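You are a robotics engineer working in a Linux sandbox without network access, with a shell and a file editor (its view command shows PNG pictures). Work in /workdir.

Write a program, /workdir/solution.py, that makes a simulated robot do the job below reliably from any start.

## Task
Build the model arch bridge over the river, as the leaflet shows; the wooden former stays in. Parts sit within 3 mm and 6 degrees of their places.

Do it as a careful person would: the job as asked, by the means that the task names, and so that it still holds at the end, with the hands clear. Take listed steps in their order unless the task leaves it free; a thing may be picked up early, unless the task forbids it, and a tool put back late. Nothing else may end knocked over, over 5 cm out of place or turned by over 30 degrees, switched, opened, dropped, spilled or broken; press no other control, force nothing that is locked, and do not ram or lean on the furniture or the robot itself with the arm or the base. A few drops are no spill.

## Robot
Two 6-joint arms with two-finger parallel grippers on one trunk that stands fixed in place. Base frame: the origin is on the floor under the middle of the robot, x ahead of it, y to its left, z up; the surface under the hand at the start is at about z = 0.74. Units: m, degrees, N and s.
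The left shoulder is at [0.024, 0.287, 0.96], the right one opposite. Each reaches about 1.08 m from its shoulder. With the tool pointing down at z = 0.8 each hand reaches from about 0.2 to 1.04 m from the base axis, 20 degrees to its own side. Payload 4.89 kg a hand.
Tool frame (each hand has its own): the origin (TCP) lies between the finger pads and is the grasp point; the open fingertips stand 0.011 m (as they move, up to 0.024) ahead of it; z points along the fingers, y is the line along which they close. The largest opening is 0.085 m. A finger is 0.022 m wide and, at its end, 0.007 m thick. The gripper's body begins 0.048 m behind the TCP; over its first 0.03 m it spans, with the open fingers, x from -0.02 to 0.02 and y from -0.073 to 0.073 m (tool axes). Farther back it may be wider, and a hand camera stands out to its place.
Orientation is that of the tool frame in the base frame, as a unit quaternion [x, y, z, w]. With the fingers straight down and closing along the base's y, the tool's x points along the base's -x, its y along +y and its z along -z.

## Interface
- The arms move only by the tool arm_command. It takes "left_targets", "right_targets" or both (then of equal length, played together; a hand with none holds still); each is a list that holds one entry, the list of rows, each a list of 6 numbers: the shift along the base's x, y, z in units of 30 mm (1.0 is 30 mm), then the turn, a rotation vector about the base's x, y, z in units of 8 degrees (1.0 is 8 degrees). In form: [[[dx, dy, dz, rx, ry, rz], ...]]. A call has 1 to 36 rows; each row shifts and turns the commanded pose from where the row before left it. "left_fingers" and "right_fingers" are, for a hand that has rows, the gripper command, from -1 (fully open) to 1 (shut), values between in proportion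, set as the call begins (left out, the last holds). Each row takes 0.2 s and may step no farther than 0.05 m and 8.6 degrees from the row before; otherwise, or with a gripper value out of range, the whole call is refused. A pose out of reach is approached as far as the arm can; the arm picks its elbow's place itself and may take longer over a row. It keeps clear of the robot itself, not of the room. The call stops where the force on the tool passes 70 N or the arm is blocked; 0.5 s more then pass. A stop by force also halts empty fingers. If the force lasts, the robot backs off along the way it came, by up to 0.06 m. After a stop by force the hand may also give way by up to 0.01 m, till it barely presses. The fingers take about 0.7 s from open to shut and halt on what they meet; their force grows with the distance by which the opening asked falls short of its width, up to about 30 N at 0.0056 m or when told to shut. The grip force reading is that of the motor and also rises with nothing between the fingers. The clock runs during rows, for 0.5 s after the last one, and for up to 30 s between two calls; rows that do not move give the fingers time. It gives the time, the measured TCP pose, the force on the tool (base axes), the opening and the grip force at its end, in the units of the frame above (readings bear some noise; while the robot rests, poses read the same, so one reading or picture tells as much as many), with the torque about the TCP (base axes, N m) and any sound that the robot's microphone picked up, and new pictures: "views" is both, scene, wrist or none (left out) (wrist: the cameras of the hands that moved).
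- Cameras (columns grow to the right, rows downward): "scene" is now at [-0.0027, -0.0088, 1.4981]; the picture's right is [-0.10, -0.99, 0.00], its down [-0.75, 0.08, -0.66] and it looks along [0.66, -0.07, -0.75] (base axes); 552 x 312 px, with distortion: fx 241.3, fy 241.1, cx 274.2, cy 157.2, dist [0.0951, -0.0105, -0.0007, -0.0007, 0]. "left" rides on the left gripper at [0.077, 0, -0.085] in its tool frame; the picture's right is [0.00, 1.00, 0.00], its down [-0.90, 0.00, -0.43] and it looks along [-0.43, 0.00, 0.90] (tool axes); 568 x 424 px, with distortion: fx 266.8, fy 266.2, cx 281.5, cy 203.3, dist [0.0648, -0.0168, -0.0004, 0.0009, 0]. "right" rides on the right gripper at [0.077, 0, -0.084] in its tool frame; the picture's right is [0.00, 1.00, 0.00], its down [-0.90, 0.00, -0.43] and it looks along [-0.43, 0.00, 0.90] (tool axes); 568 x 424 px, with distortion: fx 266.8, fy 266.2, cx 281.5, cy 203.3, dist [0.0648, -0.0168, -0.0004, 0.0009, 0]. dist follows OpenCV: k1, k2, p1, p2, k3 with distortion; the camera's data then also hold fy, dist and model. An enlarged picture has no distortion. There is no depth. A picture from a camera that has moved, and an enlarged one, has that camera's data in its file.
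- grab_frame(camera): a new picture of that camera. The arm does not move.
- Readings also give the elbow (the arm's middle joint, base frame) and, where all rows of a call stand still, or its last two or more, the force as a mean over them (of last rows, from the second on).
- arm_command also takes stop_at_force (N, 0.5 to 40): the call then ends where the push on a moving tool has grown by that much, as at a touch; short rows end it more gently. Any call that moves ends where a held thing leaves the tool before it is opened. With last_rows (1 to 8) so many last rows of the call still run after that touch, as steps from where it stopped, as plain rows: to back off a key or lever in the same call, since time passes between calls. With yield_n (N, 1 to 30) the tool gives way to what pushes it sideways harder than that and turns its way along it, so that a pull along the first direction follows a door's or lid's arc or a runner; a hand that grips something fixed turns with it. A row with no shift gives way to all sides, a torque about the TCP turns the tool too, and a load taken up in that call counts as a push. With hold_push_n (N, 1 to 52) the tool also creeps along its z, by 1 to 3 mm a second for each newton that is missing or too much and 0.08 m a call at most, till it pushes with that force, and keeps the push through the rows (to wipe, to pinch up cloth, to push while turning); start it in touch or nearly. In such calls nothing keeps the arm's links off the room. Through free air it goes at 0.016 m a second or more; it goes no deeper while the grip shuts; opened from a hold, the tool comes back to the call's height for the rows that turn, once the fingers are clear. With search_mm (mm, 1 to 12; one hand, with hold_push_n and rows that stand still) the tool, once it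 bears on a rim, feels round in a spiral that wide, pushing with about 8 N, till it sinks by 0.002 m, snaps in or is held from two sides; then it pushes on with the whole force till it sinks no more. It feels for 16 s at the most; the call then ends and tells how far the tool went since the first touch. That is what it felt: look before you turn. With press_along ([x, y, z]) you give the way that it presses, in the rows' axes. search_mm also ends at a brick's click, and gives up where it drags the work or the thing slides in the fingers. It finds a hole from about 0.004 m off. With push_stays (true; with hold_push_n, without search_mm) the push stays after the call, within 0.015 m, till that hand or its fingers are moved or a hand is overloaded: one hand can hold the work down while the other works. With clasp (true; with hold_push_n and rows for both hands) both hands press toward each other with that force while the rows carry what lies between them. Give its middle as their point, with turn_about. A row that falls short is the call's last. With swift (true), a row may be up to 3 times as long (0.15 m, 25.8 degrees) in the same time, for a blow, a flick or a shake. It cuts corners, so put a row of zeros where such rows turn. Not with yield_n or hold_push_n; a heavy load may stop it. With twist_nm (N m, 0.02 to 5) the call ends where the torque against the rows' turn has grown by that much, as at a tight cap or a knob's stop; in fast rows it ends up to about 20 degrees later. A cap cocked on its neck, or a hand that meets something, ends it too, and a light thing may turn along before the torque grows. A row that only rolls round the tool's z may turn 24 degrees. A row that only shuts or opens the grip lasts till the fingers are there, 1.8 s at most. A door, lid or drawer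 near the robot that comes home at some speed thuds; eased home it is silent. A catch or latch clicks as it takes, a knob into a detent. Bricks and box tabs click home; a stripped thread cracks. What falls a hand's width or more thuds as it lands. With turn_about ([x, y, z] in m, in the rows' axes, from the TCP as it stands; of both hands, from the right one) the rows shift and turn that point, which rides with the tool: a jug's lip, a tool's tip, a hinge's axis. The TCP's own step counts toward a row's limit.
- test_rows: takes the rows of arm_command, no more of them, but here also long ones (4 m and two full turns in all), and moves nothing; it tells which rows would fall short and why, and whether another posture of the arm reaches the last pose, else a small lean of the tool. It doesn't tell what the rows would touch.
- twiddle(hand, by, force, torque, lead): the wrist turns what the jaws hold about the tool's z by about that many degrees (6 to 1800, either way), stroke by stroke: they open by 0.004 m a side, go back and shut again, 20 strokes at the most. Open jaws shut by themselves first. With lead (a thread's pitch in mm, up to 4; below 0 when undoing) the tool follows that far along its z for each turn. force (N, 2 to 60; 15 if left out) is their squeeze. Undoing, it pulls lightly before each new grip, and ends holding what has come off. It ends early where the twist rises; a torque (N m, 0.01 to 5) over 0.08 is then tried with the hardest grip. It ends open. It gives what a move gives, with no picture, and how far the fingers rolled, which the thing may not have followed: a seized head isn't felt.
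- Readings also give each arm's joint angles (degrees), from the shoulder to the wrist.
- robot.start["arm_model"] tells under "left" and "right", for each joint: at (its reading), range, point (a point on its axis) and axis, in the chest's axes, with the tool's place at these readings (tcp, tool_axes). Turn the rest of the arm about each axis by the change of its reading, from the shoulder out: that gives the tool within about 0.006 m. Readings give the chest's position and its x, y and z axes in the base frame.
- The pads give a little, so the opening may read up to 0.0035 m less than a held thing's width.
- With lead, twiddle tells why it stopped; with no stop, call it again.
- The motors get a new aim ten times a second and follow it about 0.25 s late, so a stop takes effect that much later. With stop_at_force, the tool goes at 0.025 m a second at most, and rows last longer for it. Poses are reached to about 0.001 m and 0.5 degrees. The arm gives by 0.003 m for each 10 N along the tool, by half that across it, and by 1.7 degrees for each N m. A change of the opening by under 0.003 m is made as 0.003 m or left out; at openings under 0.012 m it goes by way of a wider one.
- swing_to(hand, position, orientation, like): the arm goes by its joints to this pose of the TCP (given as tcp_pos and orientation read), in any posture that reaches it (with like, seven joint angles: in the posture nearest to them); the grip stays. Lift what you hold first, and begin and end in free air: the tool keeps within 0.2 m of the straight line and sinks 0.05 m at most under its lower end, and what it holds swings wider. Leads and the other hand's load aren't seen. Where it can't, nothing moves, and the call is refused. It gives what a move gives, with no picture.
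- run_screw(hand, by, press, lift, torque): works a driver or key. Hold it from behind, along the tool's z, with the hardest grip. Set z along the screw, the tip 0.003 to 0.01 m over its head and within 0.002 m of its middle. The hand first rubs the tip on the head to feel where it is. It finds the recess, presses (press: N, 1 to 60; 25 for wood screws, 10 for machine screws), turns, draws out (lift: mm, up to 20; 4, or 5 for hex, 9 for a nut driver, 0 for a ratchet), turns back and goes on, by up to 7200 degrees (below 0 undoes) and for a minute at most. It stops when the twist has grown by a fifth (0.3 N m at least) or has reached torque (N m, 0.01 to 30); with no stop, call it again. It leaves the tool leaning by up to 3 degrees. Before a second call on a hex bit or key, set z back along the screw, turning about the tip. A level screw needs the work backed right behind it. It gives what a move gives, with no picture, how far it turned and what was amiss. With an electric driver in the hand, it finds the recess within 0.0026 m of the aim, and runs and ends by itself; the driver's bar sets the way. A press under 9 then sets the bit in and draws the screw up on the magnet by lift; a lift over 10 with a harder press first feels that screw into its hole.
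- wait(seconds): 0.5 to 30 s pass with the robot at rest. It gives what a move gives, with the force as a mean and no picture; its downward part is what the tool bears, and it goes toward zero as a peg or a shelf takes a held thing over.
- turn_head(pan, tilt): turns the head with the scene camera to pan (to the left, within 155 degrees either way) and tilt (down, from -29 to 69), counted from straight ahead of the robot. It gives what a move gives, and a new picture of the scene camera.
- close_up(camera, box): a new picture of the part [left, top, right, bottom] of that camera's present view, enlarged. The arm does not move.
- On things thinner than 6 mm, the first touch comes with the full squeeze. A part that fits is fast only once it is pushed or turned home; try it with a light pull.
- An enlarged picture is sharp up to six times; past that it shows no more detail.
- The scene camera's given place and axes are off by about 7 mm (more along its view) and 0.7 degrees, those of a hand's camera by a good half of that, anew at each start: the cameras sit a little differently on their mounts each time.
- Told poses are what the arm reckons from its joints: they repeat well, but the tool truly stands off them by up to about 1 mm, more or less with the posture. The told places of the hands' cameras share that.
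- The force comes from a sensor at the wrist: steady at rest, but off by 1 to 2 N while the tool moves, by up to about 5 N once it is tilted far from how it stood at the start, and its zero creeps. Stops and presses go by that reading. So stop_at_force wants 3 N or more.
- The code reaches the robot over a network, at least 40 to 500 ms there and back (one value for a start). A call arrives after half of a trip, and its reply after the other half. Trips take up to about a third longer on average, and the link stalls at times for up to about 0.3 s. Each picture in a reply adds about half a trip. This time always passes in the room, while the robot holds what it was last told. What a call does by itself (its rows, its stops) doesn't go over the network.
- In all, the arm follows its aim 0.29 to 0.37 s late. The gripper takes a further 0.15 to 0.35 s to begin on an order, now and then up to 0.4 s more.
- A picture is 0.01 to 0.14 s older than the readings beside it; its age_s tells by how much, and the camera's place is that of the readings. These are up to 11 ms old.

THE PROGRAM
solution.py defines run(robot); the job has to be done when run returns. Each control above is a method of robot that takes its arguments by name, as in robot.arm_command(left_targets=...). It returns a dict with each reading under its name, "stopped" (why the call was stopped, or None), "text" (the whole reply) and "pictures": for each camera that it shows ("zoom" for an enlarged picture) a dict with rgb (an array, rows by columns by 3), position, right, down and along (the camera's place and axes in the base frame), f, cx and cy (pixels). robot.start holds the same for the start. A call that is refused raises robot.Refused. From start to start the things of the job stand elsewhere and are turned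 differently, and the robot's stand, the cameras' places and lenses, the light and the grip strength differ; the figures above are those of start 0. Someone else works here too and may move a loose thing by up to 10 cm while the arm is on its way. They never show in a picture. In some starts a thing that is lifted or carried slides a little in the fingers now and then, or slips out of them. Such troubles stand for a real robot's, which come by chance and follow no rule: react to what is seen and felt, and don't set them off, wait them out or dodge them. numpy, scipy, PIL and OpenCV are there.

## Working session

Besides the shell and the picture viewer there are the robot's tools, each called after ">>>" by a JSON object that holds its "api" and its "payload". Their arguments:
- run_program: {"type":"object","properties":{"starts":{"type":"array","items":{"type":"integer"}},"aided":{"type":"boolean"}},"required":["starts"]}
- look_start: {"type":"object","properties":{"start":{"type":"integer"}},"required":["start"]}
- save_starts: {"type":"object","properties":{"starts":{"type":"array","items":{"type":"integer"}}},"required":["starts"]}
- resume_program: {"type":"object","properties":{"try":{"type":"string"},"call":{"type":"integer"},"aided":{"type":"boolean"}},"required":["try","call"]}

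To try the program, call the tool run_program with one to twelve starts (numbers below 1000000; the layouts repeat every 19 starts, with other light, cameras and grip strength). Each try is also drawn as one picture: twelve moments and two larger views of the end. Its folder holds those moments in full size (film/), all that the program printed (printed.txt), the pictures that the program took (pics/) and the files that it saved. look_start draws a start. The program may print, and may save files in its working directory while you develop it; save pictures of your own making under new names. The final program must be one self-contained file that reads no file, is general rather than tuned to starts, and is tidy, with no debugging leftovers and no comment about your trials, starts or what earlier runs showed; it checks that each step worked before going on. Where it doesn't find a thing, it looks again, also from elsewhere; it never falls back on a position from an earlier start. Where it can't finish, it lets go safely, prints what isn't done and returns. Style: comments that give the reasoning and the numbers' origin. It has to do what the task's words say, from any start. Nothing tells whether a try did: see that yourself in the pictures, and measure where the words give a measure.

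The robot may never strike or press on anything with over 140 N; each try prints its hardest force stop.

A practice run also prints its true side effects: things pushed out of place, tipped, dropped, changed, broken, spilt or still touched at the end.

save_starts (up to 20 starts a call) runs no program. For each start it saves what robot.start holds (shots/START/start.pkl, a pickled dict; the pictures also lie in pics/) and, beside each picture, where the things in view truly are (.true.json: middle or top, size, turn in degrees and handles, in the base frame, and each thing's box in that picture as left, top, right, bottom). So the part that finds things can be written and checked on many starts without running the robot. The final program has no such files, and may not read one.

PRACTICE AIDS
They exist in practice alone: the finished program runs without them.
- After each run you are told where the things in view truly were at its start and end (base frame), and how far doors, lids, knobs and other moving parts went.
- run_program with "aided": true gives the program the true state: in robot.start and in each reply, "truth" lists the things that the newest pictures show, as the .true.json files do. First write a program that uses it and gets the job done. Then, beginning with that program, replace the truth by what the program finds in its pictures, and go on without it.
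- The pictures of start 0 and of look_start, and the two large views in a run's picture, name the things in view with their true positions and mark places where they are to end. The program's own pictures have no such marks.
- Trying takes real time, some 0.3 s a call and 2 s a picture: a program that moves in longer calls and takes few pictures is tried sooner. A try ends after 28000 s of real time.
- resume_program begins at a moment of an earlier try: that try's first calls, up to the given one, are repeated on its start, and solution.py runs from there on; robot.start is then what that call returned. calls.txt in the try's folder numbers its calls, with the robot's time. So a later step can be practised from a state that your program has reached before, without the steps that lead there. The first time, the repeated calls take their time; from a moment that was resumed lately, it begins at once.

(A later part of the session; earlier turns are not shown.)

>>> {"api": "run_program", "payload": {"starts": [0,1,2,3,4,5,6,7,8,9,10,11]}}

```text
start 0: the program ran to its end; ended at 7 s after 9 calls; force stops 0; side effects: none; picture: runs/008_start0/film.png
truly, at the start (base frame, m): brick abutment middle [0.473, 0.123, 0.765], turned 152.0 degrees; curved brick spandrel middle [0.68, 0.181, 0.763], turned 87.0 degrees; brick abutment middle [0.565, -0.105, 0.765], turned -105.0 degrees; curved brick spandrel middle [0.678, -0.23, 0.763], turned 115.0 degrees; wooden arch former middle [0.78, 0.179, 0.77], turned -20.0 degrees; brick arch segment middle [0.594, 0.007, 0.749], turned 33.0 degrees; brick arch segment middle [0.601, -0.184, 0.749], turned 153.0 degrees; brick arch segment middle [0.511, -0.005, 0.749], turned -88.0 degrees; brick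 arch segment middle [0.592, 0.194, 0.749], turned 162.0 degrees; keystone middle [0.617, 0.092, 0.749], turned -25.0 degrees; road deck middle [0.83, -0.026, 0.746], turned -93.0 degrees; parapet wall middle [0.744, 0.27, 0.751], turned -6.0 degrees; parapet wall middle [0.789, -0.354, 0.751], turned -11.0 degrees; model poplar tree middle [0.89, -0.173, 0.791], turned 177.0 degrees; model poplar tree middle [0.571, -0.252, 0.791], turned 131.0 degrees; plastered partition middle [0.611, -0.433, 0.79], turned -90.0 degrees
truly, at the end (base frame, m): brick abutment middle [0.473, 0.123, 0.765], turned 152.0 degrees; curved brick spandrel middle [0.68, 0.181, 0.763], turned 87.0 degrees; brick abutment middle [0.565, -0.105, 0.765], turned -105.0 degrees; curved brick spandrel middle [0.678, -0.23, 0.763], turned 115.0 degrees; wooden arch former middle [0.78, 0.179, 0.77], turned -20.0 degrees; brick arch segment middle [0.594, 0.007, 0.749], turned 33.0 degrees; brick arch segment middle [0.601, -0.184, 0.749], turned 153.0 degrees; brick arch segment middle [0.511, -0.005, 0.749], turned -88.0 degrees; brick arch segment middle [0.592, 0.194, 0.749], turned 162.0 degrees; keystone middle [0.617, 0.092, 0.749], turned -25.0 degrees; road deck middle [0.83, -0.026, 0.746], turned -93.0 degrees; parapet wall middle [0.744, 0.27, 0.751], turned -6.0 degrees; parapet wall middle [0.789, -0.354, 0.751], turned -11.0 degrees; model poplar tree middle [0.89, -0.173, 0.791], turned 177.0 degrees; model poplar tree middle [0.571, -0.252, 0.791], turned 131.0 degrees; door panel middle [0.611, -0.523, 0.775], turned -90.0 degrees

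start 1: the program ran to its end; ended at 7 s after 9 calls; force stops 0; side effects: none; picture: runs/008_start1/film.png
truly, at the start (base frame, m): brick abutment middle [0.61, 0.156, 0.765], turned 146.0 degrees; curved brick spandrel middle [0.767, 0.154, 0.763], turned 5.0 degrees; brick abutment middle [0.441, -0.334, 0.765], turned 38.0 degrees; curved brick spandrel middle [0.673, -0.265, 0.763], turned 105.0 degrees; wooden arch former middle [0.74, 0.221, 0.77], turned 6.0 degrees; brick arch segment middle [0.448, -0.159, 0.749], turned 133.0 degrees; brick arch segment middle [0.542, -0.059, 0.749], turned 10.0 degrees; brick arch segment middle [0.529, 0.122, 0.749], turned 105.0 degrees; brick arch segment middle [0.479, -0.01, 0.749], turned 98.0 degrees; keystone middle [0.549, -0.177, 0.749], turned 37.0 degrees; road deck middle [0.784, -0.018, 0.746], turned -86.0 degrees; parapet wall middle [0.683, 0.267, 0.751], turned 3.0 degrees; parapet wall middle [0.778, -0.363, 0.751], turned 179.0 degrees; model poplar tree middle [0.592, -0.243, 0.791], turned 99.0 degrees; model poplar tree middle [0.797, -0.218, 0.791], turned -81.0 degrees; brick gable middle [0.63, -0.433, 0.79], turned -90.0 degrees
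truly, at the end (base frame, m): brick abutment middle [0.61, 0.156, 0.765], turned 146.0 degrees; curved brick spandrel middle [0.767, 0.154, 0.763], turned 5.0 degrees; brick abutment middle [0.441, -0.334, 0.765], turned 38.0 degrees; curved brick spandrel middle [0.673, -0.265, 0.763], turned 105.0 degrees; wooden arch former middle [0.74, 0.221, 0.77], turned 6.0 degrees; brick arch segment middle [0.448, -0.159, 0.749], turned 133.0 degrees; brick arch segment middle [0.542, -0.059, 0.749], turned 10.0 degrees; brick arch segment middle [0.529, 0.122, 0.749], turned 105.0 degrees; brick arch segment middle [0.479, -0.01, 0.749], turned 98.0 degrees; keystone middle [0.549, -0.177, 0.749], turned 37.0 degrees; road deck middle [0.784, -0.018, 0.746], turned -86.0 degrees; parapet wall middle [0.683, 0.267, 0.751], turned 3.0 degrees; parapet wall middle [0.778, -0.363, 0.751], turned 179.0 degrees; model poplar tree middle [0.592, -0.243, 0.791], turned 99.0 degrees; model poplar tree middle [0.797, -0.218, 0.791], turned -81.0 degrees; door panel middle [0.561, -0.523, 0.775], turned -90.0 degrees

start 2: the program ran to its end; ended at 8 s after 9 calls; force stops 0; side effects: none; picture: runs/008_start2/film.png
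truly, at the start (base frame, m): brick abutment middle [0.528, 0.152, 0.765], turned -94.0 degrees; curved brick spandrel middle [0.737, 0.322, 0.763], turned 107.0 degrees; brick abutment middle [0.635, -0.05, 0.765], turned 92.0 degrees; curved brick spandrel middle [0.711, -0.091, 0.763], turned -84.0 degrees; wooden arch former middle [0.84, 0.353, 0.77], turned -179.0 degrees; brick arch segment middle [0.552, 0.387, 0.749], turned 31.0 degrees; brick arch segment middle [0.63, 0.293, 0.749], turned -175.0 degrees; brick arch segment middle [0.607, 0.068, 0.749], turned 101.0 degrees; brick arch segment middle [0.557, -0.022, 0.749], turned -153.0 degrees; keystone middle [0.505, 0.277, 0.749], turned 94.0 degrees; road deck middle [0.843, 0.178, 0.746], turned 98.0 degrees; parapet wall middle [0.812, 0.409, 0.751], turned -10.0 degrees; parapet wall middle [0.767, -0.186, 0.751], turned -4.0 degrees; model poplar tree middle [0.497, -0.088, 0.791], turned -9.0 degrees; model poplar tree middle [0.585, 0.162, 0.791], turned 10.0 degrees; plastered partition middle [0.611, -0.283, 0.79], turned -90.0 degrees
truly, at the end (base frame, m): brick abutment middle [0.528, 0.152, 0.765], turned -94.0 degrees; curved brick spandrel middle [0.737, 0.322, 0.763], turned 107.0 degrees; brick abutment middle [0.635, -0.05, 0.765], turned 92.0 degrees; curved brick spandrel middle [0.711, -0.091, 0.763], turned -84.0 degrees; wooden arch former middle [0.84, 0.353, 0.77], turned -179.0 degrees; brick arch segment middle [0.552, 0.387, 0.749], turned 31.0 degrees; brick arch segment middle [0.63, 0.293, 0.749], turned -175.0 degrees; brick arch segment middle [0.607, 0.068, 0.749], turned 101.0 degrees; brick arch segment middle [0.557, -0.022, 0.749], turned -153.0 degrees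; keystone middle [0.505, 0.277, 0.749], turned 94.0 degrees; road deck middle [0.843, 0.178, 0.746], turned 98.0 degrees; parapet wall middle [0.812, 0.409, 0.751], turned -10.0 degrees; parapet wall middle [0.767, -0.186, 0.751], turned -4.0 degrees; model poplar tree middle [0.497, -0.088, 0.791], turned -9.0 degrees; model poplar tree middle [0.585, 0.162, 0.791], turned 10.0 degrees; door panel middle [0.611, -0.373, 0.775], turned -90.0 degrees

start 3: the program ran to its end; ended at 8 s after 9 calls; force stops 0; side effects: none; picture: runs/008_start3/film.png
truly, at the start (base frame, m): brick abutment middle [0.495, 0.154, 0.765], turned -21.0 degrees; curved brick spandrel middle [0.653, 0.236, 0.763], turned 15.0 degrees; brick abutment middle [0.542, -0.09, 0.765], turned 42.0 degrees; curved brick spandrel middle [0.67, -0.191, 0.763], turned -72.0 degrees; wooden arch former middle [0.822, 0.306, 0.77], turned -91.0 degrees; brick arch segment middle [0.597, 0.128, 0.749], turned 107.0 degrees; brick arch segment middle [0.521, 0.039, 0.749], turned 153.0 degrees; brick arch segment middle [0.825, 0.209, 0.749], turned -60.0 degrees; brick arch segment middle [0.572, -0.19, 0.749], turned 52.0 degrees; keystone middle [0.622, -0.033, 0.749], turned -44.0 degrees; road deck middle [0.844, -0.003, 0.746], turned -83.0 degrees; parapet wall middle [0.582, 0.314, 0.751], turned 7.0 degrees; parapet wall middle [0.49, -0.264, 0.751], turned 11.0 degrees; model poplar tree middle [0.854, -0.218, 0.791], turned 134.0 degrees; model poplar tree middle [0.852, -0.297, 0.791], turned 47.0 degrees; brick gable middle [0.68, -0.383, 0.79], turned -90.0 degrees
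truly, at the end (base frame, m): brick abutment middle [0.495, 0.154, 0.765], turned -21.0 degrees; curved brick spandrel middle [0.653, 0.236, 0.763], turned 15.0 degrees; brick abutment middle [0.542, -0.09, 0.765], turned 42.0 degrees; curved brick spandrel middle [0.67, -0.191, 0.763], turned -72.0 degrees; wooden arch former middle [0.822, 0.306, 0.77], turned -91.0 degrees; brick arch segment middle [0.597, 0.128, 0.749], turned 107.0 degrees; brick arch segment middle [0.521, 0.039, 0.749], turned 153.0 degrees; brick arch segment middle [0.825, 0.209, 0.749], turned -60.0 degrees; brick arch segment middle [0.572, -0.19, 0.749], turned 52.0 degrees; keystone middle [0.622, -0.033, 0.749], turned -44.0 degrees; road deck middle [0.844, -0.003, 0.746], turned -83.0 degrees; parapet wall middle [0.582, 0.314, 0.751], turned 7.0 degrees; parapet wall middle [0.49, -0.264, 0.751], turned 11.0 degrees; model poplar tree middle [0.854, -0.218, 0.791], turned 134.0 degrees; model poplar tree middle [0.852, -0.297, 0.791], turned 47.0 degrees; door panel middle [0.611, -0.473, 0.775], turned -90.0 degrees

start 4: the program ran to its end; ended at 10 s after 9 calls; force stops 0; side effects: none; picture: runs/008_start4/film.png
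truly, at the start (base frame, m): brick abutment middle [0.701, 0.208, 0.765], turned 96.0 degrees; curved brick spandrel middle [0.784, 0.176, 0.763], turned 107.0 degrees; brick abutment middle [0.686, -0.23, 0.765], turned 24.0 degrees; curved brick spandrel middle [0.796, -0.223, 0.763], turned 15.0 degrees; wooden arch former middle [0.612, -0.026, 0.77], turned -172.0 degrees; brick arch segment middle [0.863, 0.132, 0.749], turned -9.0 degrees; brick arch segment middle [0.736, -0.364, 0.749], turned -98.0 degrees; brick arch segment middle [0.57, 0.145, 0.749], turned -131.0 degrees; brick arch segment middle [0.601, -0.274, 0.749], turned 49.0 degrees; keystone middle [0.634, 0.042, 0.749], turned -56.0 degrees; road deck middle [0.941, 0.101, 0.746], turned -88.0 degrees; parapet wall middle [0.866, 0.266, 0.751], turned 11.0 degrees; parapet wall middle [0.88, -0.329, 0.751], turned 0.0 degrees; model poplar tree middle [0.62, -0.097, 0.791], turned -5.0 degrees; model poplar tree middle [0.932, -0.159, 0.791], turned 171.0 degrees; plastered partition middle [0.711, -0.433, 0.79], turned -90.0 degrees
truly, at the end (base frame, m): brick abutment middle [0.701, 0.208, 0.765], turned 96.0 degrees; curved brick spandrel middle [0.784, 0.176, 0.763], turned 107.0 degrees; brick abutment middle [0.686, -0.23, 0.765], turned 24.0 degrees; curved brick spandrel middle [0.796, -0.223, 0.763], turned 15.0 degrees; wooden arch former middle [0.612, -0.026, 0.77], turned -172.0 degrees; brick arch segment middle [0.863, 0.132, 0.749], turned -9.0 degrees; brick arch segment middle [0.736, -0.364, 0.749], turned -98.0 degrees; brick arch segment middle [0.57, 0.145, 0.749], turned -131.0 degrees; brick arch segment middle [0.601, -0.274, 0.749], turned 49.0 degrees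; keystone middle [0.634, 0.042, 0.749], turned -56.0 degrees; road deck middle [0.941, 0.101, 0.746], turned -88.0 degrees; parapet wall middle [0.866, 0.266, 0.751], turned 11.0 degrees; parapet wall middle [0.88, -0.329, 0.751], turned 0.0 degrees; model poplar tree middle [0.62, -0.097, 0.791], turned -5.0 degrees; model poplar tree middle [0.932, -0.159, 0.791], turned 171.0 degrees; door panel middle [0.711, -0.523, 0.775], turned -90.0 degrees

start 5: the program crashed; ended at 6 s after 5 calls; force stops 0; side effects: none; picture: runs/008_start5/film.png
truly, at the start (base frame, m): brick abutment middle [0.719, 0.262, 0.765], turned 16.0 degrees; curved brick spandrel middle [0.819, 0.219, 0.763], turned 87.0 degrees; brick abutment middle [0.616, -0.204, 0.765], turned -155.0 degrees; curved brick spandrel middle [0.806, -0.203, 0.763], turned 70.0 degrees; wooden arch former middle [0.889, 0.212, 0.77], turned -86.0 degrees; brick arch segment middle [0.958, 0.235, 0.749], turned -26.0 degrees; brick arch segment middle [0.689, -0.113, 0.749], turned 152.0 degrees; brick arch segment middle [0.575, 0.203, 0.749], turned 87.0 degrees; brick arch segment middle [0.734, -0.032, 0.749], turned -10.0 degrees; keystone middle [0.663, 0.097, 0.749], turned 93.0 degrees; road deck middle [0.937, 0.026, 0.746], turned -94.0 degrees; parapet wall middle [0.904, 0.307, 0.751], turned 6.0 degrees; parapet wall middle [0.98, -0.252, 0.751], turned 17.0 degrees; model poplar tree middle [0.735, 0.094, 0.791], turned 157.0 degrees; model poplar tree middle [0.615, 0.038, 0.791], turned 67.0 degrees; plastered partition middle [0.711, -0.383, 0.79], turned -90.0 degrees
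truly, at the end (base frame, m): brick abutment middle [0.719, 0.262, 0.765], turned 16.0 degrees; curved brick spandrel middle [0.819, 0.219, 0.763], turned 87.0 degrees; brick abutment middle [0.616, -0.204, 0.765], turned -155.0 degrees; curved brick spandrel middle [0.806, -0.203, 0.763], turned 70.0 degrees; wooden arch former middle [0.889, 0.212, 0.77], turned -86.0 degrees; brick arch segment middle [0.958, 0.235, 0.749], turned -26.0 degrees; brick arch segment middle [0.689, -0.113, 0.749], turned 152.0 degrees; brick arch segment middle [0.575, 0.203, 0.749], turned 87.0 degrees; brick arch segment middle [0.734, -0.032, 0.749], turned -10.0 degrees; keystone middle [0.663, 0.097, 0.749], turned 93.0 degrees; road deck middle [0.937, 0.026, 0.746], turned -94.0 degrees; parapet wall middle [0.904, 0.307, 0.751], turned 6.0 degrees; parapet wall middle [0.98, -0.252, 0.751], turned 17.0 degrees; model poplar tree middle [0.735, 0.094, 0.791], turned 157.0 degrees; model poplar tree middle [0.615, 0.038, 0.791], turned 67.0 degrees; door panel middle [0.711, -0.473, 0.775], turned -90.0 degrees
Traceback (most recent call last):
  File "solution.py", line 67, in run
    for j in range(2): d.zoom('scene',[xs[i]-1,ys[j]-1,xs[i+1]+2,ys[j+1]+2],'tile')
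                       ~~~~~~^^^^^^^^^^^^^^^^^^^^^^^^^^^^^^^^^^^^^^^^^^^^^^^^^^^^^^
  File "solution.py", line 30, in zoom
    r=s.r.close_up(camera=h,box=[int(b) for b in box]); s.keep(tag,h,r['pictures']['zoom']); return r['pictures']['zoom']
Refused: 313 is not a number from 0 to 312

start 6: the program ran to its end; ended at 8 s after 9 calls; force stops 0; side effects: none; picture: runs/008_start6/film.png
truly, at the start (base frame, m): brick abutment middle [0.668, 0.263, 0.765], turned -73.0 degrees; curved brick spandrel middle [0.758, 0.288, 0.763], turned 116.0 degrees; brick abutment middle [0.504, -0.107, 0.765], turned 95.0 degrees; curved brick spandrel middle [0.679, -0.15, 0.763], turned 121.0 degrees; wooden arch former middle [0.855, 0.276, 0.77], turned -127.0 degrees; brick arch segment middle [0.847, 0.039, 0.749], turned -176.0 degrees; brick arch segment middle [0.601, -0.139, 0.749], turned 157.0 degrees; brick arch segment middle [0.663, 0.185, 0.749], turned 131.0 degrees; brick arch segment middle [0.639, 0.027, 0.749], turned 34.0 degrees; keystone middle [0.661, 0.119, 0.749], turned 85.0 degrees; road deck middle [0.545, 0.09, 0.746], turned 78.0 degrees; parapet wall middle [0.741, 0.372, 0.751], turned -8.0 degrees; parapet wall middle [0.773, -0.243, 0.751], turned 168.0 degrees; model poplar tree middle [0.874, 0.165, 0.791], turned -96.0 degrees; model poplar tree middle [0.823, -0.072, 0.791], turned -2.0 degrees; plastered partition middle [0.661, -0.333, 0.79], turned -90.0 degrees
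truly, at the end (base frame, m): brick abutment middle [0.668, 0.263, 0.765], turned -73.0 degrees; curved brick spandrel middle [0.758, 0.288, 0.763], turned 116.0 degrees; brick abutment middle [0.504, -0.107, 0.765], turned 95.0 degrees; curved brick spandrel middle [0.679, -0.15, 0.763], turned 121.0 degrees; wooden arch former middle [0.855, 0.276, 0.77], turned -127.0 degrees; brick arch segment middle [0.847, 0.039, 0.749], turned -176.0 degrees; brick arch segment middle [0.601, -0.139, 0.749], turned 157.0 degrees; brick arch segment middle [0.663, 0.185, 0.749], turned 131.0 degrees; brick arch segment middle [0.639, 0.027, 0.749], turned 34.0 degrees; keystone middle [0.661, 0.119, 0.749], turned 85.0 degrees; road deck middle [0.545, 0.09, 0.746], turned 78.0 degrees; parapet wall middle [0.741, 0.372, 0.751], turned -8.0 degrees; parapet wall middle [0.773, -0.243, 0.751], turned 168.0 degrees; model poplar tree middle [0.874, 0.165, 0.791], turned -96.0 degrees; model poplar tree middle [0.823, -0.072, 0.791], turned -2.0 degrees; door panel middle [0.661, -0.423, 0.775], turned -90.0 degrees

start 7: the program ran to its end; ended at 8 s after 9 calls; force stops 0; side effects: none; picture: runs/008_start7/film.png
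truly, at the start (base frame, m): brick abutment middle [0.72, 0.207, 0.765], turned 175.0 degrees; curved brick spandrel middle [0.798, 0.182, 0.763], turned 102.0 degrees; brick abutment middle [0.621, -0.129, 0.765], turned 165.0 degrees; curved brick spandrel middle [0.721, -0.121, 0.763], turned 141.0 degrees; wooden arch former middle [0.883, 0.171, 0.77], turned -86.0 degrees; brick arch segment middle [0.693, 0.009, 0.749], turned 17.0 degrees; brick arch segment middle [0.609, 0.019, 0.749], turned -49.0 degrees; brick arch segment middle [0.944, 0.143, 0.749], turned -155.0 degrees; brick arch segment middle [0.602, 0.147, 0.749], turned 57.0 degrees; keystone middle [0.761, -0.274, 0.749], turned -37.0 degrees; road deck middle [0.938, -0.109, 0.746], turned -85.0 degrees; parapet wall middle [0.845, 0.272, 0.751], turned 5.0 degrees; parapet wall middle [0.733, -0.343, 0.751], turned -7.0 degrees; model poplar tree middle [0.962, -0.28, 0.791], turned 89.0 degrees; model poplar tree middle [0.514, -0.103, 0.791], turned 137.0 degrees; plastered partition middle [0.711, -0.433, 0.79], turned -90.0 degrees
truly, at the end (base frame, m): brick abutment middle [0.72, 0.207, 0.765], turned 175.0 degrees; curved brick spandrel middle [0.798, 0.182, 0.763], turned 102.0 degrees; brick abutment middle [0.621, -0.129, 0.765], turned 165.0 degrees; curved brick spandrel middle [0.721, -0.121, 0.763], turned 141.0 degrees; wooden arch former middle [0.883, 0.171, 0.77], turned -86.0 degrees; brick arch segment middle [0.693, 0.009, 0.749], turned 17.0 degrees; brick arch segment middle [0.609, 0.019, 0.749], turned -49.0 degrees; brick arch segment middle [0.944, 0.143, 0.749], turned -155.0 degrees; brick arch segment middle [0.602, 0.147, 0.749], turned 57.0 degrees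; keystone middle [0.761, -0.274, 0.749], turned -37.0 degrees; road deck middle [0.938, -0.109, 0.746], turned -85.0 degrees; parapet wall middle [0.845, 0.272, 0.751], turned 5.0 degrees; parapet wall middle [0.733, -0.343, 0.751], turned -7.0 degrees; model poplar tree middle [0.962, -0.28, 0.791], turned 89.0 degrees; model poplar tree middle [0.514, -0.103, 0.791], turned 137.0 degrees; door panel middle [0.711, -0.523, 0.775], turned -90.0 degrees

start 8: the program ran to its end; ended at 8 s after 9 calls; force stops 0; side effects: none; picture: runs/008_start8/film.png
truly, at the start (base frame, m): brick abutment middle [0.548, 0.2, 0.765], turned -100.0 degrees; curved brick spandrel middle [0.7, 0.337, 0.763], turned 8.0 degrees; brick abutment middle [0.604, 0.039, 0.765], turned 115.0 degrees; curved brick spandrel middle [0.762, -0.101, 0.763], turned -93.0 degrees; wooden arch former middle [0.869, 0.275, 0.77], turned 94.0 degrees; brick arch segment middle [0.651, 0.253, 0.749], turned -94.0 degrees; brick arch segment middle [0.667, -0.038, 0.749], turned -169.0 degrees; brick arch segment middle [0.571, 0.345, 0.749], turned 74.0 degrees; brick arch segment middle [0.611, 0.165, 0.749], turned -166.0 degrees; keystone middle [0.676, 0.187, 0.749], turned 46.0 degrees; road deck middle [0.882, 0.089, 0.746], turned -94.0 degrees; parapet wall middle [0.754, 0.415, 0.751], turned -168.0 degrees; parapet wall middle [0.626, -0.149, 0.751], turned 42.0 degrees; model poplar tree middle [0.815, -0.012, 0.791], turned -79.0 degrees; model poplar tree middle [0.523, 0.041, 0.791], turned 40.0 degrees; plastered partition middle [0.661, -0.283, 0.79], turned -90.0 degrees
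truly, at the end (base frame, m): brick abutment middle [0.548, 0.2, 0.765], turned -100.0 degrees; curved brick spandrel middle [0.7, 0.337, 0.763], turned 8.0 degrees; brick abutment middle [0.604, 0.039, 0.765], turned 115.0 degrees; curved brick spandrel middle [0.762, -0.101, 0.763], turned -93.0 degrees; wooden arch former middle [0.869, 0.275, 0.77], turned 94.0 degrees; brick arch segment middle [0.651, 0.253, 0.749], turned -94.0 degrees; brick arch segment middle [0.667, -0.038, 0.749], turned -169.0 degrees; brick arch segment middle [0.571, 0.345, 0.749], turned 74.0 degrees; brick arch segment middle [0.611, 0.165, 0.749], turned -166.0 degrees; keystone middle [0.676, 0.187, 0.749], turned 46.0 degrees; road deck middle [0.882, 0.089, 0.746], turned -94.0 degrees; parapet wall middle [0.754, 0.415, 0.751], turned -168.0 degrees; parapet wall middle [0.626, -0.149, 0.751], turned 42.0 degrees; model poplar tree middle [0.815, -0.012, 0.791], turned -79.0 degrees; model poplar tree middle [0.523, 0.041, 0.791], turned 40.0 degrees

start 9: the program ran to its end; ended at 10 s after 9 calls; force stops 0; side effects: none; picture: runs/008_start9/film.png
truly, at the start (base frame, m): brick abutment middle [0.662, 0.186, 0.765], turned 14.0 degrees; curved brick spandrel middle [0.577, 0.093, 0.763], turned -71.0 degrees; brick abutment middle [0.552, -0.194, 0.765], turned -164.0 degrees; curved brick spandrel middle [0.717, -0.195, 0.763], turned -74.0 degrees; wooden arch former middle [0.877, 0.212, 0.77], turned -35.0 degrees; brick arch segment middle [0.589, -0.057, 0.749], turned -117.0 degrees; brick arch segment middle [0.962, -0.177, 0.749], turned 161.0 degrees; brick arch segment middle [0.555, 0.212, 0.749], turned -44.0 degrees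; brick arch segment middle [0.659, 0.059, 0.749], turned -85.0 degrees; keystone middle [0.639, -0.256, 0.749], turned 86.0 degrees; road deck middle [0.89, 0.022, 0.746], turned -88.0 degrees; parapet wall middle [0.798, 0.303, 0.751], turned 170.0 degrees; parapet wall middle [0.798, -0.3, 0.751], turned 10.0 degrees; model poplar tree middle [0.703, -0.113, 0.791], turned 15.0 degrees; model poplar tree middle [0.818, -0.111, 0.791], turned 131.0 degrees; plastered partition middle [0.661, -0.383, 0.79], turned -90.0 degrees
truly, at the end (base frame, m): brick abutment middle [0.662, 0.186, 0.765], turned 14.0 degrees; curved brick spandrel middle [0.577, 0.093, 0.763], turned -71.0 degrees; brick abutment middle [0.552, -0.194, 0.765], turned -164.0 degrees; curved brick spandrel middle [0.717, -0.195, 0.763], turned -74.0 degrees; wooden arch former middle [0.877, 0.212, 0.77], turned -35.0 degrees; brick arch segment middle [0.589, -0.057, 0.749], turned -117.0 degrees; brick arch segment middle [0.962, -0.177, 0.749], turned 161.0 degrees; brick arch segment middle [0.555, 0.212, 0.749], turned -44.0 degrees; brick arch segment middle [0.659, 0.059, 0.749], turned -85.0 degrees; keystone middle [0.639, -0.256, 0.749], turned 86.0 degrees; road deck middle [0.89, 0.022, 0.746], turned -88.0 degrees; parapet wall middle [0.798, 0.303, 0.751], turned 170.0 degrees; parapet wall middle [0.798, -0.3, 0.751], turned 10.0 degrees; model poplar tree middle [0.703, -0.113, 0.791], turned 15.0 degrees; model poplar tree middle [0.818, -0.111, 0.791], turned 131.0 degrees; door panel middle [0.661, -0.473, 0.775], turned -90.0 degrees

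start 10: the program ran to its end; ended at 7 s after 9 calls; force stops 0; side effects: none; picture: runs/008_start10/film.png
truly, at the start (base frame, m): brick abutment middle [0.593, 0.12, 0.765], turned 118.0 degrees; curved brick spandrel middle [0.673, 0.239, 0.763], turned -99.0 degrees; brick abutment middle [0.594, -0.054, 0.765], turned 111.0 degrees; curved brick spandrel middle [0.651, -0.195, 0.763], turned 87.0 degrees; wooden arch former middle [0.794, 0.222, 0.77], turned -78.0 degrees; brick arch segment middle [0.908, 0.251, 0.749], turned 101.0 degrees; brick arch segment middle [0.513, 0.081, 0.749], turned 28.0 degrees; brick arch segment middle [0.474, 0.17, 0.749], turned 66.0 degrees; brick arch segment middle [0.475, -0.061, 0.749], turned -5.0 degrees; keystone middle [0.516, -0.189, 0.749], turned 68.0 degrees; road deck middle [0.858, -0.003, 0.746], turned -89.0 degrees; parapet wall middle [0.731, 0.32, 0.751], turned 2.0 degrees; parapet wall middle [0.593, -0.266, 0.751], turned 175.0 degrees; model poplar tree middle [0.866, -0.258, 0.791], turned 9.0 degrees; model poplar tree middle [0.864, -0.182, 0.791], turned 70.0 degrees; plastered partition middle [0.611, -0.383, 0.79], turned -90.0 degrees
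truly, at the end (base frame, m): brick abutment middle [0.593, 0.12, 0.765], turned 118.0 degrees; curved brick spandrel middle [0.673, 0.239, 0.763], turned -99.0 degrees; brick abutment middle [0.594, -0.054, 0.765], turned 111.0 degrees; curved brick spandrel middle [0.651, -0.195, 0.763], turned 87.0 degrees; wooden arch former middle [0.794, 0.222, 0.77], turned -78.0 degrees; brick arch segment middle [0.908, 0.251, 0.749], turned 101.0 degrees; brick arch segment middle [0.513, 0.081, 0.749], turned 28.0 degrees; brick arch segment middle [0.474, 0.17, 0.749], turned 66.0 degrees; brick arch segment middle [0.475, -0.061, 0.749], turned -5.0 degrees; keystone middle [0.516, -0.189, 0.749], turned 68.0 degrees; road deck middle [0.858, -0.003, 0.746], turned -89.0 degrees; parapet wall middle [0.731, 0.32, 0.751], turned 2.0 degrees; parapet wall middle [0.593, -0.266, 0.751], turned 175.0 degrees; model poplar tree middle [0.866, -0.258, 0.791], turned 9.0 degrees; model poplar tree middle [0.864, -0.182, 0.791], turned 70.0 degrees; door panel middle [0.611, -0.473, 0.775], turned -90.0 degrees

start 11: the program ran to its end; ended at 6 s after 9 calls; force stops 0; side effects: none; picture: runs/008_start11/film.png
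truly, at the start (base frame, m): brick abutment middle [0.619, 0.187, 0.765], turned 156.0 degrees; curved brick spandrel middle [0.706, 0.177, 0.763], turned 83.0 degrees; brick abutment middle [0.677, -0.243, 0.765], turned -97.0 degrees; curved brick spandrel middle [0.448, -0.022, 0.763], turned -29.0 degrees; wooden arch former middle [0.801, 0.175, 0.77], turned -80.0 degrees; brick arch segment middle [0.585, 0.053, 0.749], turned 83.0 degrees; brick arch segment middle [0.53, -0.289, 0.749], turned 117.0 degrees; brick arch segment middle [0.524, 0.12, 0.749], turned 54.0 degrees; brick arch segment middle [0.604, -0.203, 0.749], turned 35.0 degrees; keystone middle [0.533, -0.084, 0.749], turned 1.0 degrees; road deck middle [0.83, -0.01, 0.746], turned -85.0 degrees; parapet wall middle [0.778, 0.267, 0.751], turned 10.0 degrees; parapet wall middle [0.756, -0.326, 0.751], turned 166.0 degrees; model poplar tree middle [0.593, -0.102, 0.791], turned 108.0 degrees; model poplar tree middle [0.719, -0.157, 0.791], turned -154.0 degrees; plastered partition middle [0.611, -0.433, 0.79], turned -90.0 degrees
truly, at the end (base frame, m): brick abutment middle [0.619, 0.187, 0.765], turned 156.0 degrees; curved brick spandrel middle [0.706, 0.177, 0.763], turned 83.0 degrees; brick abutment middle [0.677, -0.243, 0.765], turned -97.0 degrees; curved brick spandrel middle [0.448, -0.022, 0.763], turned -29.0 degrees; wooden arch former middle [0.801, 0.175, 0.77], turned -80.0 degrees; brick arch segment middle [0.585, 0.053, 0.749], turned 83.0 degrees; brick arch segment middle [0.53, -0.289, 0.749], turned 117.0 degrees; brick arch segment middle [0.524, 0.12, 0.749], turned 54.0 degrees; brick arch segment middle [0.604, -0.203, 0.749], turned 35.0 degrees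; keystone middle [0.533, -0.084, 0.749], turned 1.0 degrees; road deck middle [0.83, -0.01, 0.746], turned -85.0 degrees; parapet wall middle [0.778, 0.267, 0.751], turned 10.0 degrees; parapet wall middle [0.756, -0.326, 0.751], turned 166.0 degrees; model poplar tree middle [0.593, -0.102, 0.791], turned 108.0 degrees; model poplar tree middle [0.719, -0.157, 0.791], turned -154.0 degrees; door panel middle [0.611, -0.523, 0.775], turned -90.0 degrees
```

>>> {"api": "run_program", "payload": {"starts": [12,13,14,15,16,17,18]}}

```text
start 12: the program ran to its end; ended at 8 s after 9 calls; force stops 0; side effects: none; picture: runs/009_start12/film.png
truly, at the start (base frame, m): brick abutment middle [0.722, 0.298, 0.765], turned -147.0 degrees; curved brick spandrel middle [0.618, 0.275, 0.763], turned 120.0 degrees; brick abutment middle [0.732, -0.187, 0.765], turned -104.0 degrees; curved brick spandrel middle [0.8, -0.145, 0.763], turned 91.0 degrees; wooden arch former middle [0.906, 0.26, 0.77], turned 91.0 degrees; brick arch segment middle [0.629, 0.11, 0.749], turned -138.0 degrees; brick arch segment middle [0.553, -0.176, 0.749], turned 50.0 degrees; brick arch segment middle [0.844, 0.272, 0.749], turned -168.0 degrees; brick arch segment middle [0.621, -0.017, 0.749], turned 62.0 degrees; keystone middle [0.696, -0.075, 0.749], turned 100.0 degrees; road deck middle [0.941, 0.07, 0.746], turned -90.0 degrees; parapet wall middle [0.72, 0.104, 0.751], turned 88.0 degrees; parapet wall middle [0.886, 0.059, 0.751], turned -90.0 degrees; model poplar tree middle [0.924, -0.157, 0.791], turned 136.0 degrees; model poplar tree middle [0.577, -0.086, 0.791], turned -1.0 degrees; plastered partition middle [0.711, -0.333, 0.79], turned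 -90.0 degrees
truly, at the end (base frame, m): brick abutment middle [0.722, 0.298, 0.765], turned -147.0 degrees; curved brick spandrel middle [0.618, 0.275, 0.763], turned 120.0 degrees; brick abutment middle [0.732, -0.187, 0.765], turned -104.0 degrees; curved brick spandrel middle [0.8, -0.145, 0.763], turned 91.0 degrees; wooden arch former middle [0.906, 0.26, 0.77], turned 91.0 degrees; brick arch segment middle [0.629, 0.11, 0.749], turned -138.0 degrees; brick arch segment middle [0.553, -0.176, 0.749], turned 50.0 degrees; brick arch segment middle [0.844, 0.272, 0.749], turned -168.0 degrees; brick arch segment middle [0.621, -0.017, 0.749], turned 62.0 degrees; keystone middle [0.696, -0.075, 0.749], turned 100.0 degrees; road deck middle [0.941, 0.07, 0.746], turned -90.0 degrees; parapet wall middle [0.72, 0.104, 0.751], turned 88.0 degrees; parapet wall middle [0.886, 0.059, 0.751], turned -90.0 degrees; model poplar tree middle [0.924, -0.157, 0.791], turned 136.0 degrees; model poplar tree middle [0.577, -0.086, 0.791], turned -1.0 degrees

start 13: the program ran to its end; ended at 10 s after 9 calls; force stops 0; side effects: none; picture: runs/009_start13/film.png
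truly, at the start (base frame, m): brick abutment middle [0.628, 0.183, 0.765], turned -2.0 degrees; curved brick spandrel middle [0.783, 0.098, 0.763], turned 7.0 degrees; brick abutment middle [0.604, -0.248, 0.765], turned -152.0 degrees; curved brick spandrel middle [0.786, -0.3, 0.763], turned 167.0 degrees; wooden arch former middle [0.575, 0.046, 0.77], turned 82.0 degrees; brick arch segment middle [0.685, 0.053, 0.749], turned -64.0 degrees; brick arch segment middle [0.558, -0.118, 0.749], turned -80.0 degrees; brick arch segment middle [0.629, -0.17, 0.749], turned -69.0 degrees; brick arch segment middle [0.663, -0.085, 0.749], turned -40.0 degrees; keystone middle [0.913, 0.137, 0.749], turned -166.0 degrees; road deck middle [0.933, -0.029, 0.746], turned 104.0 degrees; parapet wall middle [0.892, 0.205, 0.751], turned 12.0 degrees; parapet wall middle [0.791, -0.387, 0.751], turned 175.0 degrees; model poplar tree middle [0.687, -0.335, 0.791], turned -42.0 degrees; model poplar tree middle [0.913, -0.206, 0.791], turned -123.0 degrees; plastered partition middle [0.711, -0.483, 0.79], turned -90.0 degrees
truly, at the end (base frame, m): brick abutment middle [0.628, 0.183, 0.765], turned -2.0 degrees; curved brick spandrel middle [0.783, 0.098, 0.763], turned 7.0 degrees; brick abutment middle [0.604, -0.248, 0.765], turned -152.0 degrees; curved brick spandrel middle [0.786, -0.3, 0.763], turned 167.0 degrees; wooden arch former middle [0.575, 0.046, 0.77], turned 82.0 degrees; brick arch segment middle [0.685, 0.053, 0.749], turned -64.0 degrees; brick arch segment middle [0.558, -0.118, 0.749], turned -80.0 degrees; brick arch segment middle [0.629, -0.17, 0.749], turned -69.0 degrees; brick arch segment middle [0.663, -0.085, 0.749], turned -40.0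 degrees; keystone middle [0.913, 0.137, 0.749], turned -166.0 degrees; road deck middle [0.933, -0.029, 0.746], turned 104.0 degrees; parapet wall middle [0.892, 0.205, 0.751], turned 12.0 degrees; parapet wall middle [0.791, -0.387, 0.751], turned 175.0 degrees; model poplar tree middle [0.687, -0.335, 0.791], turned -42.0 degrees; model poplar tree middle [0.913, -0.206, 0.791], turned -123.0 degrees; door panel middle [0.711, -0.573, 0.775], turned -90.0 degrees

start 14: the program ran to its end; ended at 7 s after 9 calls; force stops 0; side effects: none; picture: runs/009_start14/film.png
truly, at the start (base frame, m): brick abutment middle [0.853, 0.138, 0.765], turned 15.0 degrees; curved brick spandrel middle [0.601, 0.089, 0.763], turned 1.0 degrees; brick abutment middle [0.576, -0.257, 0.765], turned 162.0 degrees; curved brick spandrel middle [0.876, -0.306, 0.763], turned -92.0 degrees; wooden arch former middle [0.968, 0.116, 0.77], turned -127.0 degrees; brick arch segment middle [0.748, 0.046, 0.749], turned -111.0 degrees; brick arch segment middle [0.75, -0.042, 0.749], turned 22.0 degrees; brick arch segment middle [0.674, -0.044, 0.749], turned 24.0 degrees; brick arch segment middle [0.57, -0.163, 0.749], turned -8.0 degrees; keystone middle [1.0, -0.318, 0.749], turned 120.0 degrees; road deck middle [1.0, -0.11, 0.746], turned -91.0 degrees; parapet wall middle [0.863, 0.219, 0.751], turned -8.0 degrees; parapet wall middle [0.862, -0.384, 0.751], turned -7.0 degrees; model poplar tree middle [0.746, -0.146, 0.791], turned 136.0 degrees; model poplar tree middle [0.678, -0.124, 0.791], turned -91.0 degrees; plastered partition middle [0.761, -0.483, 0.79], turned -90.0 degrees
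truly, at the end (base frame, m): brick abutment middle [0.853, 0.138, 0.765], turned 15.0 degrees; curved brick spandrel middle [0.601, 0.089, 0.763], turned 1.0 degrees; brick abutment middle [0.576, -0.257, 0.765], turned 162.0 degrees; curved brick spandrel middle [0.876, -0.306, 0.763], turned -92.0 degrees; wooden arch former middle [0.968, 0.116, 0.77], turned -127.0 degrees; brick arch segment middle [0.748, 0.046, 0.749], turned -111.0 degrees; brick arch segment middle [0.75, -0.042, 0.749], turned 22.0 degrees; brick arch segment middle [0.674, -0.044, 0.749], turned 24.0 degrees; brick arch segment middle [0.57, -0.163, 0.749], turned -8.0 degrees; keystone middle [1.0, -0.318, 0.749], turned 120.0 degrees; road deck middle [1.0, -0.11, 0.746], turned -91.0 degrees; parapet wall middle [0.863, 0.219, 0.751], turned -8.0 degrees; parapet wall middle [0.862, -0.384, 0.751], turned -7.0 degrees; model poplar tree middle [0.746, -0.146, 0.791], turned 136.0 degrees; model poplar tree middle [0.678, -0.124, 0.791], turned -91.0 degrees

start 15: the program ran to its end; ended at 11 s after 9 calls; force stops 0; side effects: none; picture: runs/009_start15/film.png
truly, at the start (base frame, m): brick abutment middle [0.634, 0.303, 0.765], turned 178.0 degrees; curved brick spandrel middle [0.85, 0.257, 0.763], turned 64.0 degrees; brick abutment middle [0.725, -0.27, 0.765], turned -136.0 degrees; curved brick spandrel middle [0.54, -0.305, 0.763], turned 52.0 degrees; wooden arch former middle [0.779, 0.229, 0.77], turned -90.0 degrees; brick arch segment middle [0.634, 0.235, 0.749], turned -41.0 degrees; brick arch segment middle [0.655, -0.154, 0.749], turned 64.0 degrees; brick arch segment middle [0.719, 0.238, 0.749], turned 158.0 degrees; brick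 arch segment middle [0.609, 0.142, 0.749], turned 92.0 degrees; keystone middle [0.53, 0.058, 0.749], turned 79.0 degrees; road deck middle [0.842, -0.066, 0.746], turned -89.0 degrees; parapet wall middle [0.512, 0.211, 0.751], turned 69.0 degrees; parapet wall middle [0.554, -0.132, 0.751], turned -99.0 degrees; model poplar tree middle [0.8, -0.313, 0.791], turned 173.0 degrees; model poplar tree middle [0.727, -0.17, 0.791], turned 53.0 degrees; plastered partition middle [0.611, -0.383, 0.79], turned -90.0 degrees
truly, at the end (base frame, m): brick abutment middle [0.634, 0.303, 0.765], turned 178.0 degrees; curved brick spandrel middle [0.85, 0.257, 0.763], turned 64.0 degrees; brick abutment middle [0.725, -0.27, 0.765], turned -136.0 degrees; curved brick spandrel middle [0.54, -0.305, 0.763], turned 52.0 degrees; wooden arch former middle [0.779, 0.229, 0.77], turned -90.0 degrees; brick arch segment middle [0.634, 0.235, 0.749], turned -41.0 degrees; brick arch segment middle [0.655, -0.154, 0.749], turned 64.0 degrees; brick arch segment middle [0.719, 0.238, 0.749], turned 158.0 degrees; brick arch segment middle [0.609, 0.142, 0.749], turned 92.0 degrees; keystone middle [0.53, 0.058, 0.749], turned 79.0 degrees; road deck middle [0.842, -0.066, 0.746], turned -89.0 degrees; parapet wall middle [0.512, 0.211, 0.751], turned 69.0 degrees; parapet wall middle [0.554, -0.132, 0.751], turned -99.0 degrees; model poplar tree middle [0.8, -0.313, 0.791], turned 173.0 degrees; model poplar tree middle [0.727, -0.17, 0.791], turned 53.0 degrees; door panel middle [0.611, -0.473, 0.775], turned -90.0 degrees

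start 16: the program ran to its end; ended at 7 s after 9 calls; force stops 0; side effects: none; picture: runs/009_start16/film.png
truly, at the start (base frame, m): brick abutment middle [0.469, 0.076, 0.765], turned 25.0 degrees; curved brick spandrel middle [0.585, 0.107, 0.763], turned 149.0 degrees; brick abutment middle [0.522, -0.244, 0.765], turned 172.0 degrees; curved brick spandrel middle [0.71, -0.239, 0.763], turned 91.0 degrees; wooden arch former middle [0.758, 0.171, 0.77], turned -56.0 degrees; brick arch segment middle [0.511, -0.115, 0.749], turned 134.0 degrees; brick arch segment middle [0.591, -0.291, 0.749], turned -15.0 degrees; brick arch segment middle [0.59, 0.001, 0.749], turned 8.0 degrees; brick arch segment middle [0.903, -0.271, 0.749], turned 52.0 degrees; keystone middle [0.592, -0.101, 0.749], turned 160.0 degrees; road deck middle [0.841, -0.02, 0.746], turned -86.0 degrees; parapet wall middle [0.705, 0.264, 0.751], turned -12.0 degrees; parapet wall middle [0.731, -0.324, 0.751], turned 0.0 degrees; model poplar tree middle [0.726, -0.362, 0.791], turned -38.0 degrees; model poplar tree middle [0.614, -0.191, 0.791], turned -147.0 degrees; plastered partition middle [0.611, -0.433, 0.79], turned -90.0 degrees
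truly, at the end (base frame, m): brick abutment middle [0.469, 0.076, 0.765], turned 25.0 degrees; curved brick spandrel middle [0.585, 0.107, 0.763], turned 149.0 degrees; brick abutment middle [0.522, -0.244, 0.765], turned 172.0 degrees; curved brick spandrel middle [0.71, -0.239, 0.763], turned 91.0 degrees; wooden arch former middle [0.758, 0.171, 0.77], turned -56.0 degrees; brick arch segment middle [0.511, -0.115, 0.749], turned 134.0 degrees; brick arch segment middle [0.591, -0.291, 0.749], turned -15.0 degrees; brick arch segment middle [0.59, 0.001, 0.749], turned 8.0 degrees; brick arch segment middle [0.903, -0.271, 0.749], turned 52.0 degrees; keystone middle [0.592, -0.101, 0.749], turned 160.0 degrees; road deck middle [0.841, -0.02, 0.746], turned -86.0 degrees; parapet wall middle [0.705, 0.264, 0.751], turned -12.0 degrees; parapet wall middle [0.731, -0.324, 0.751], turned 0.0 degrees; model poplar tree middle [0.726, -0.362, 0.791], turned -38.0 degrees; model poplar tree middle [0.614, -0.191, 0.791], turned -147.0 degrees; door panel middle [0.611, -0.523, 0.775], turned -90.0 degrees

start 17: the program ran to its end; ended at 7 s after 9 calls; force stops 0; side effects: none; picture: runs/009_start17/film.png
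truly, at the start (base frame, m): brick abutment middle [0.617, 0.293, 0.765], turned 90.0 degrees; curved brick spandrel middle [0.685, 0.332, 0.763], turned 84.0 degrees; brick abutment middle [0.62, -0.114, 0.765], turned -110.0 degrees; curved brick spandrel middle [0.698, -0.08, 0.763], turned 92.0 degrees; wooden arch former middle [0.824, 0.329, 0.77], turned 157.0 degrees; brick arch segment middle [0.585, 0.184, 0.749], turned -152.0 degrees; brick arch segment middle [0.469, -0.106, 0.749], turned -170.0 degrees; brick arch segment middle [0.496, 0.269, 0.749], turned -28.0 degrees; brick arch segment middle [0.615, 0.012, 0.749], turned 3.0 degrees; keystone middle [0.624, 0.116, 0.749], turned -172.0 degrees; road deck middle [0.835, 0.109, 0.746], turned -89.0 degrees; parapet wall middle [0.695, 0.416, 0.751], turned 4.0 degrees; parapet wall middle [0.763, -0.214, 0.751], turned 1.0 degrees; model poplar tree middle [0.841, -0.045, 0.791], turned 71.0 degrees; model poplar tree middle [0.829, -0.144, 0.791], turned 41.0 degrees; brick gable middle [0.68, -0.283, 0.79], turned -90.0 degrees
truly, at the end (base frame, m): brick abutment middle [0.617, 0.293, 0.765], turned 90.0 degrees; curved brick spandrel middle [0.685, 0.332, 0.763], turned 84.0 degrees; brick abutment middle [0.62, -0.114, 0.765], turned -110.0 degrees; curved brick spandrel middle [0.698, -0.08, 0.763], turned 92.0 degrees; wooden arch former middle [0.824, 0.329, 0.77], turned 157.0 degrees; brick arch segment middle [0.585, 0.184, 0.749], turned -152.0 degrees; brick arch segment middle [0.469, -0.106, 0.749], turned -170.0 degrees; brick arch segment middle [0.496, 0.269, 0.749], turned -28.0 degrees; brick arch segment middle [0.615, 0.012, 0.749], turned 3.0 degrees; keystone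 middle [0.624, 0.116, 0.749], turned -172.0 degrees; road deck middle [0.835, 0.109, 0.746], turned -89.0 degrees; parapet wall middle [0.695, 0.416, 0.751], turned 4.0 degrees; parapet wall middle [0.763, -0.214, 0.751], turned 1.0 degrees; model poplar tree middle [0.841, -0.045, 0.791], turned 71.0 degrees; model poplar tree middle [0.829, -0.144, 0.791], turned 41.0 degrees; door panel middle [0.611, -0.373, 0.775], turned -90.0 degrees

start 18: the program ran to its end; ended at 7 s after 9 calls; force stops 0; side effects: none; picture: runs/009_start18/film.png
truly, at the start (base frame, m): brick abutment middle [0.546, 0.176, 0.765], turned -162.0 degrees; curved brick spandrel middle [0.829, 0.344, 0.763], turned -165.0 degrees; brick abutment middle [0.578, -0.109, 0.765], turned 35.0 degrees; curved brick spandrel middle [0.783, -0.1, 0.763], turned 116.0 degrees; wooden arch former middle [0.646, 0.194, 0.77], turned -66.0 degrees; brick arch segment middle [0.686, 0.383, 0.749], turned 171.0 degrees; brick arch segment middle [0.663, -0.11, 0.749], turned -118.0 degrees; brick arch segment middle [0.942, 0.253, 0.749], turned -141.0 degrees; brick arch segment middle [0.708, 0.302, 0.749], turned 52.0 degrees; keystone middle [0.615, 0.081, 0.749], turned -150.0 degrees; road deck middle [0.941, 0.092, 0.746], turned -92.0 degrees; parapet wall middle [0.819, 0.406, 0.751], turned -2.0 degrees; parapet wall middle [0.881, -0.186, 0.751], turned 3.0 degrees; model poplar tree middle [0.862, 0.268, 0.791], turned 111.0 degrees; model poplar tree middle [0.989, -0.136, 0.791], turned -165.0 degrees; plastered partition middle [0.711, -0.283, 0.79], turned -90.0 degrees
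truly, at the end (base frame, m): brick abutment middle [0.546, 0.176, 0.765], turned -162.0 degrees; curved brick spandrel middle [0.829, 0.344, 0.763], turned -165.0 degrees; brick abutment middle [0.578, -0.109, 0.765], turned 35.0 degrees; curved brick spandrel middle [0.783, -0.1, 0.763], turned 116.0 degrees; wooden arch former middle [0.646, 0.194, 0.77], turned -66.0 degrees; brick arch segment middle [0.686, 0.383, 0.749], turned 171.0 degrees; brick arch segment middle [0.663, -0.11, 0.749], turned -118.0 degrees; brick arch segment middle [0.942, 0.253, 0.749], turned -141.0 degrees; brick arch segment middle [0.708, 0.302, 0.749], turned 52.0 degrees; keystone middle [0.615, 0.081, 0.749], turned -150.0 degrees; road deck middle [0.941, 0.092, 0.746], turned -92.0 degrees; parapet wall middle [0.819, 0.406, 0.751], turned -2.0 degrees; parapet wall middle [0.881, -0.186, 0.751], turned 3.0 degrees; model poplar tree middle [0.862, 0.268, 0.791], turned 111.0 degrees; model poplar tree middle [0.989, -0.136, 0.791], turned -165.0 degrees
```

```bash
cd /workdir; ls runs
```

```text
002_start1
003_start0
004_start0
005_start0
006_start0
007_start0
008_start0
008_start1
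008_start10
008_start11
008_start2
008_start3
008_start4
008_start5
008_start6
008_start7
008_start8
008_start9
009_start12
009_start13
009_start14
009_start15
009_start16
009_start17
009_start18
```

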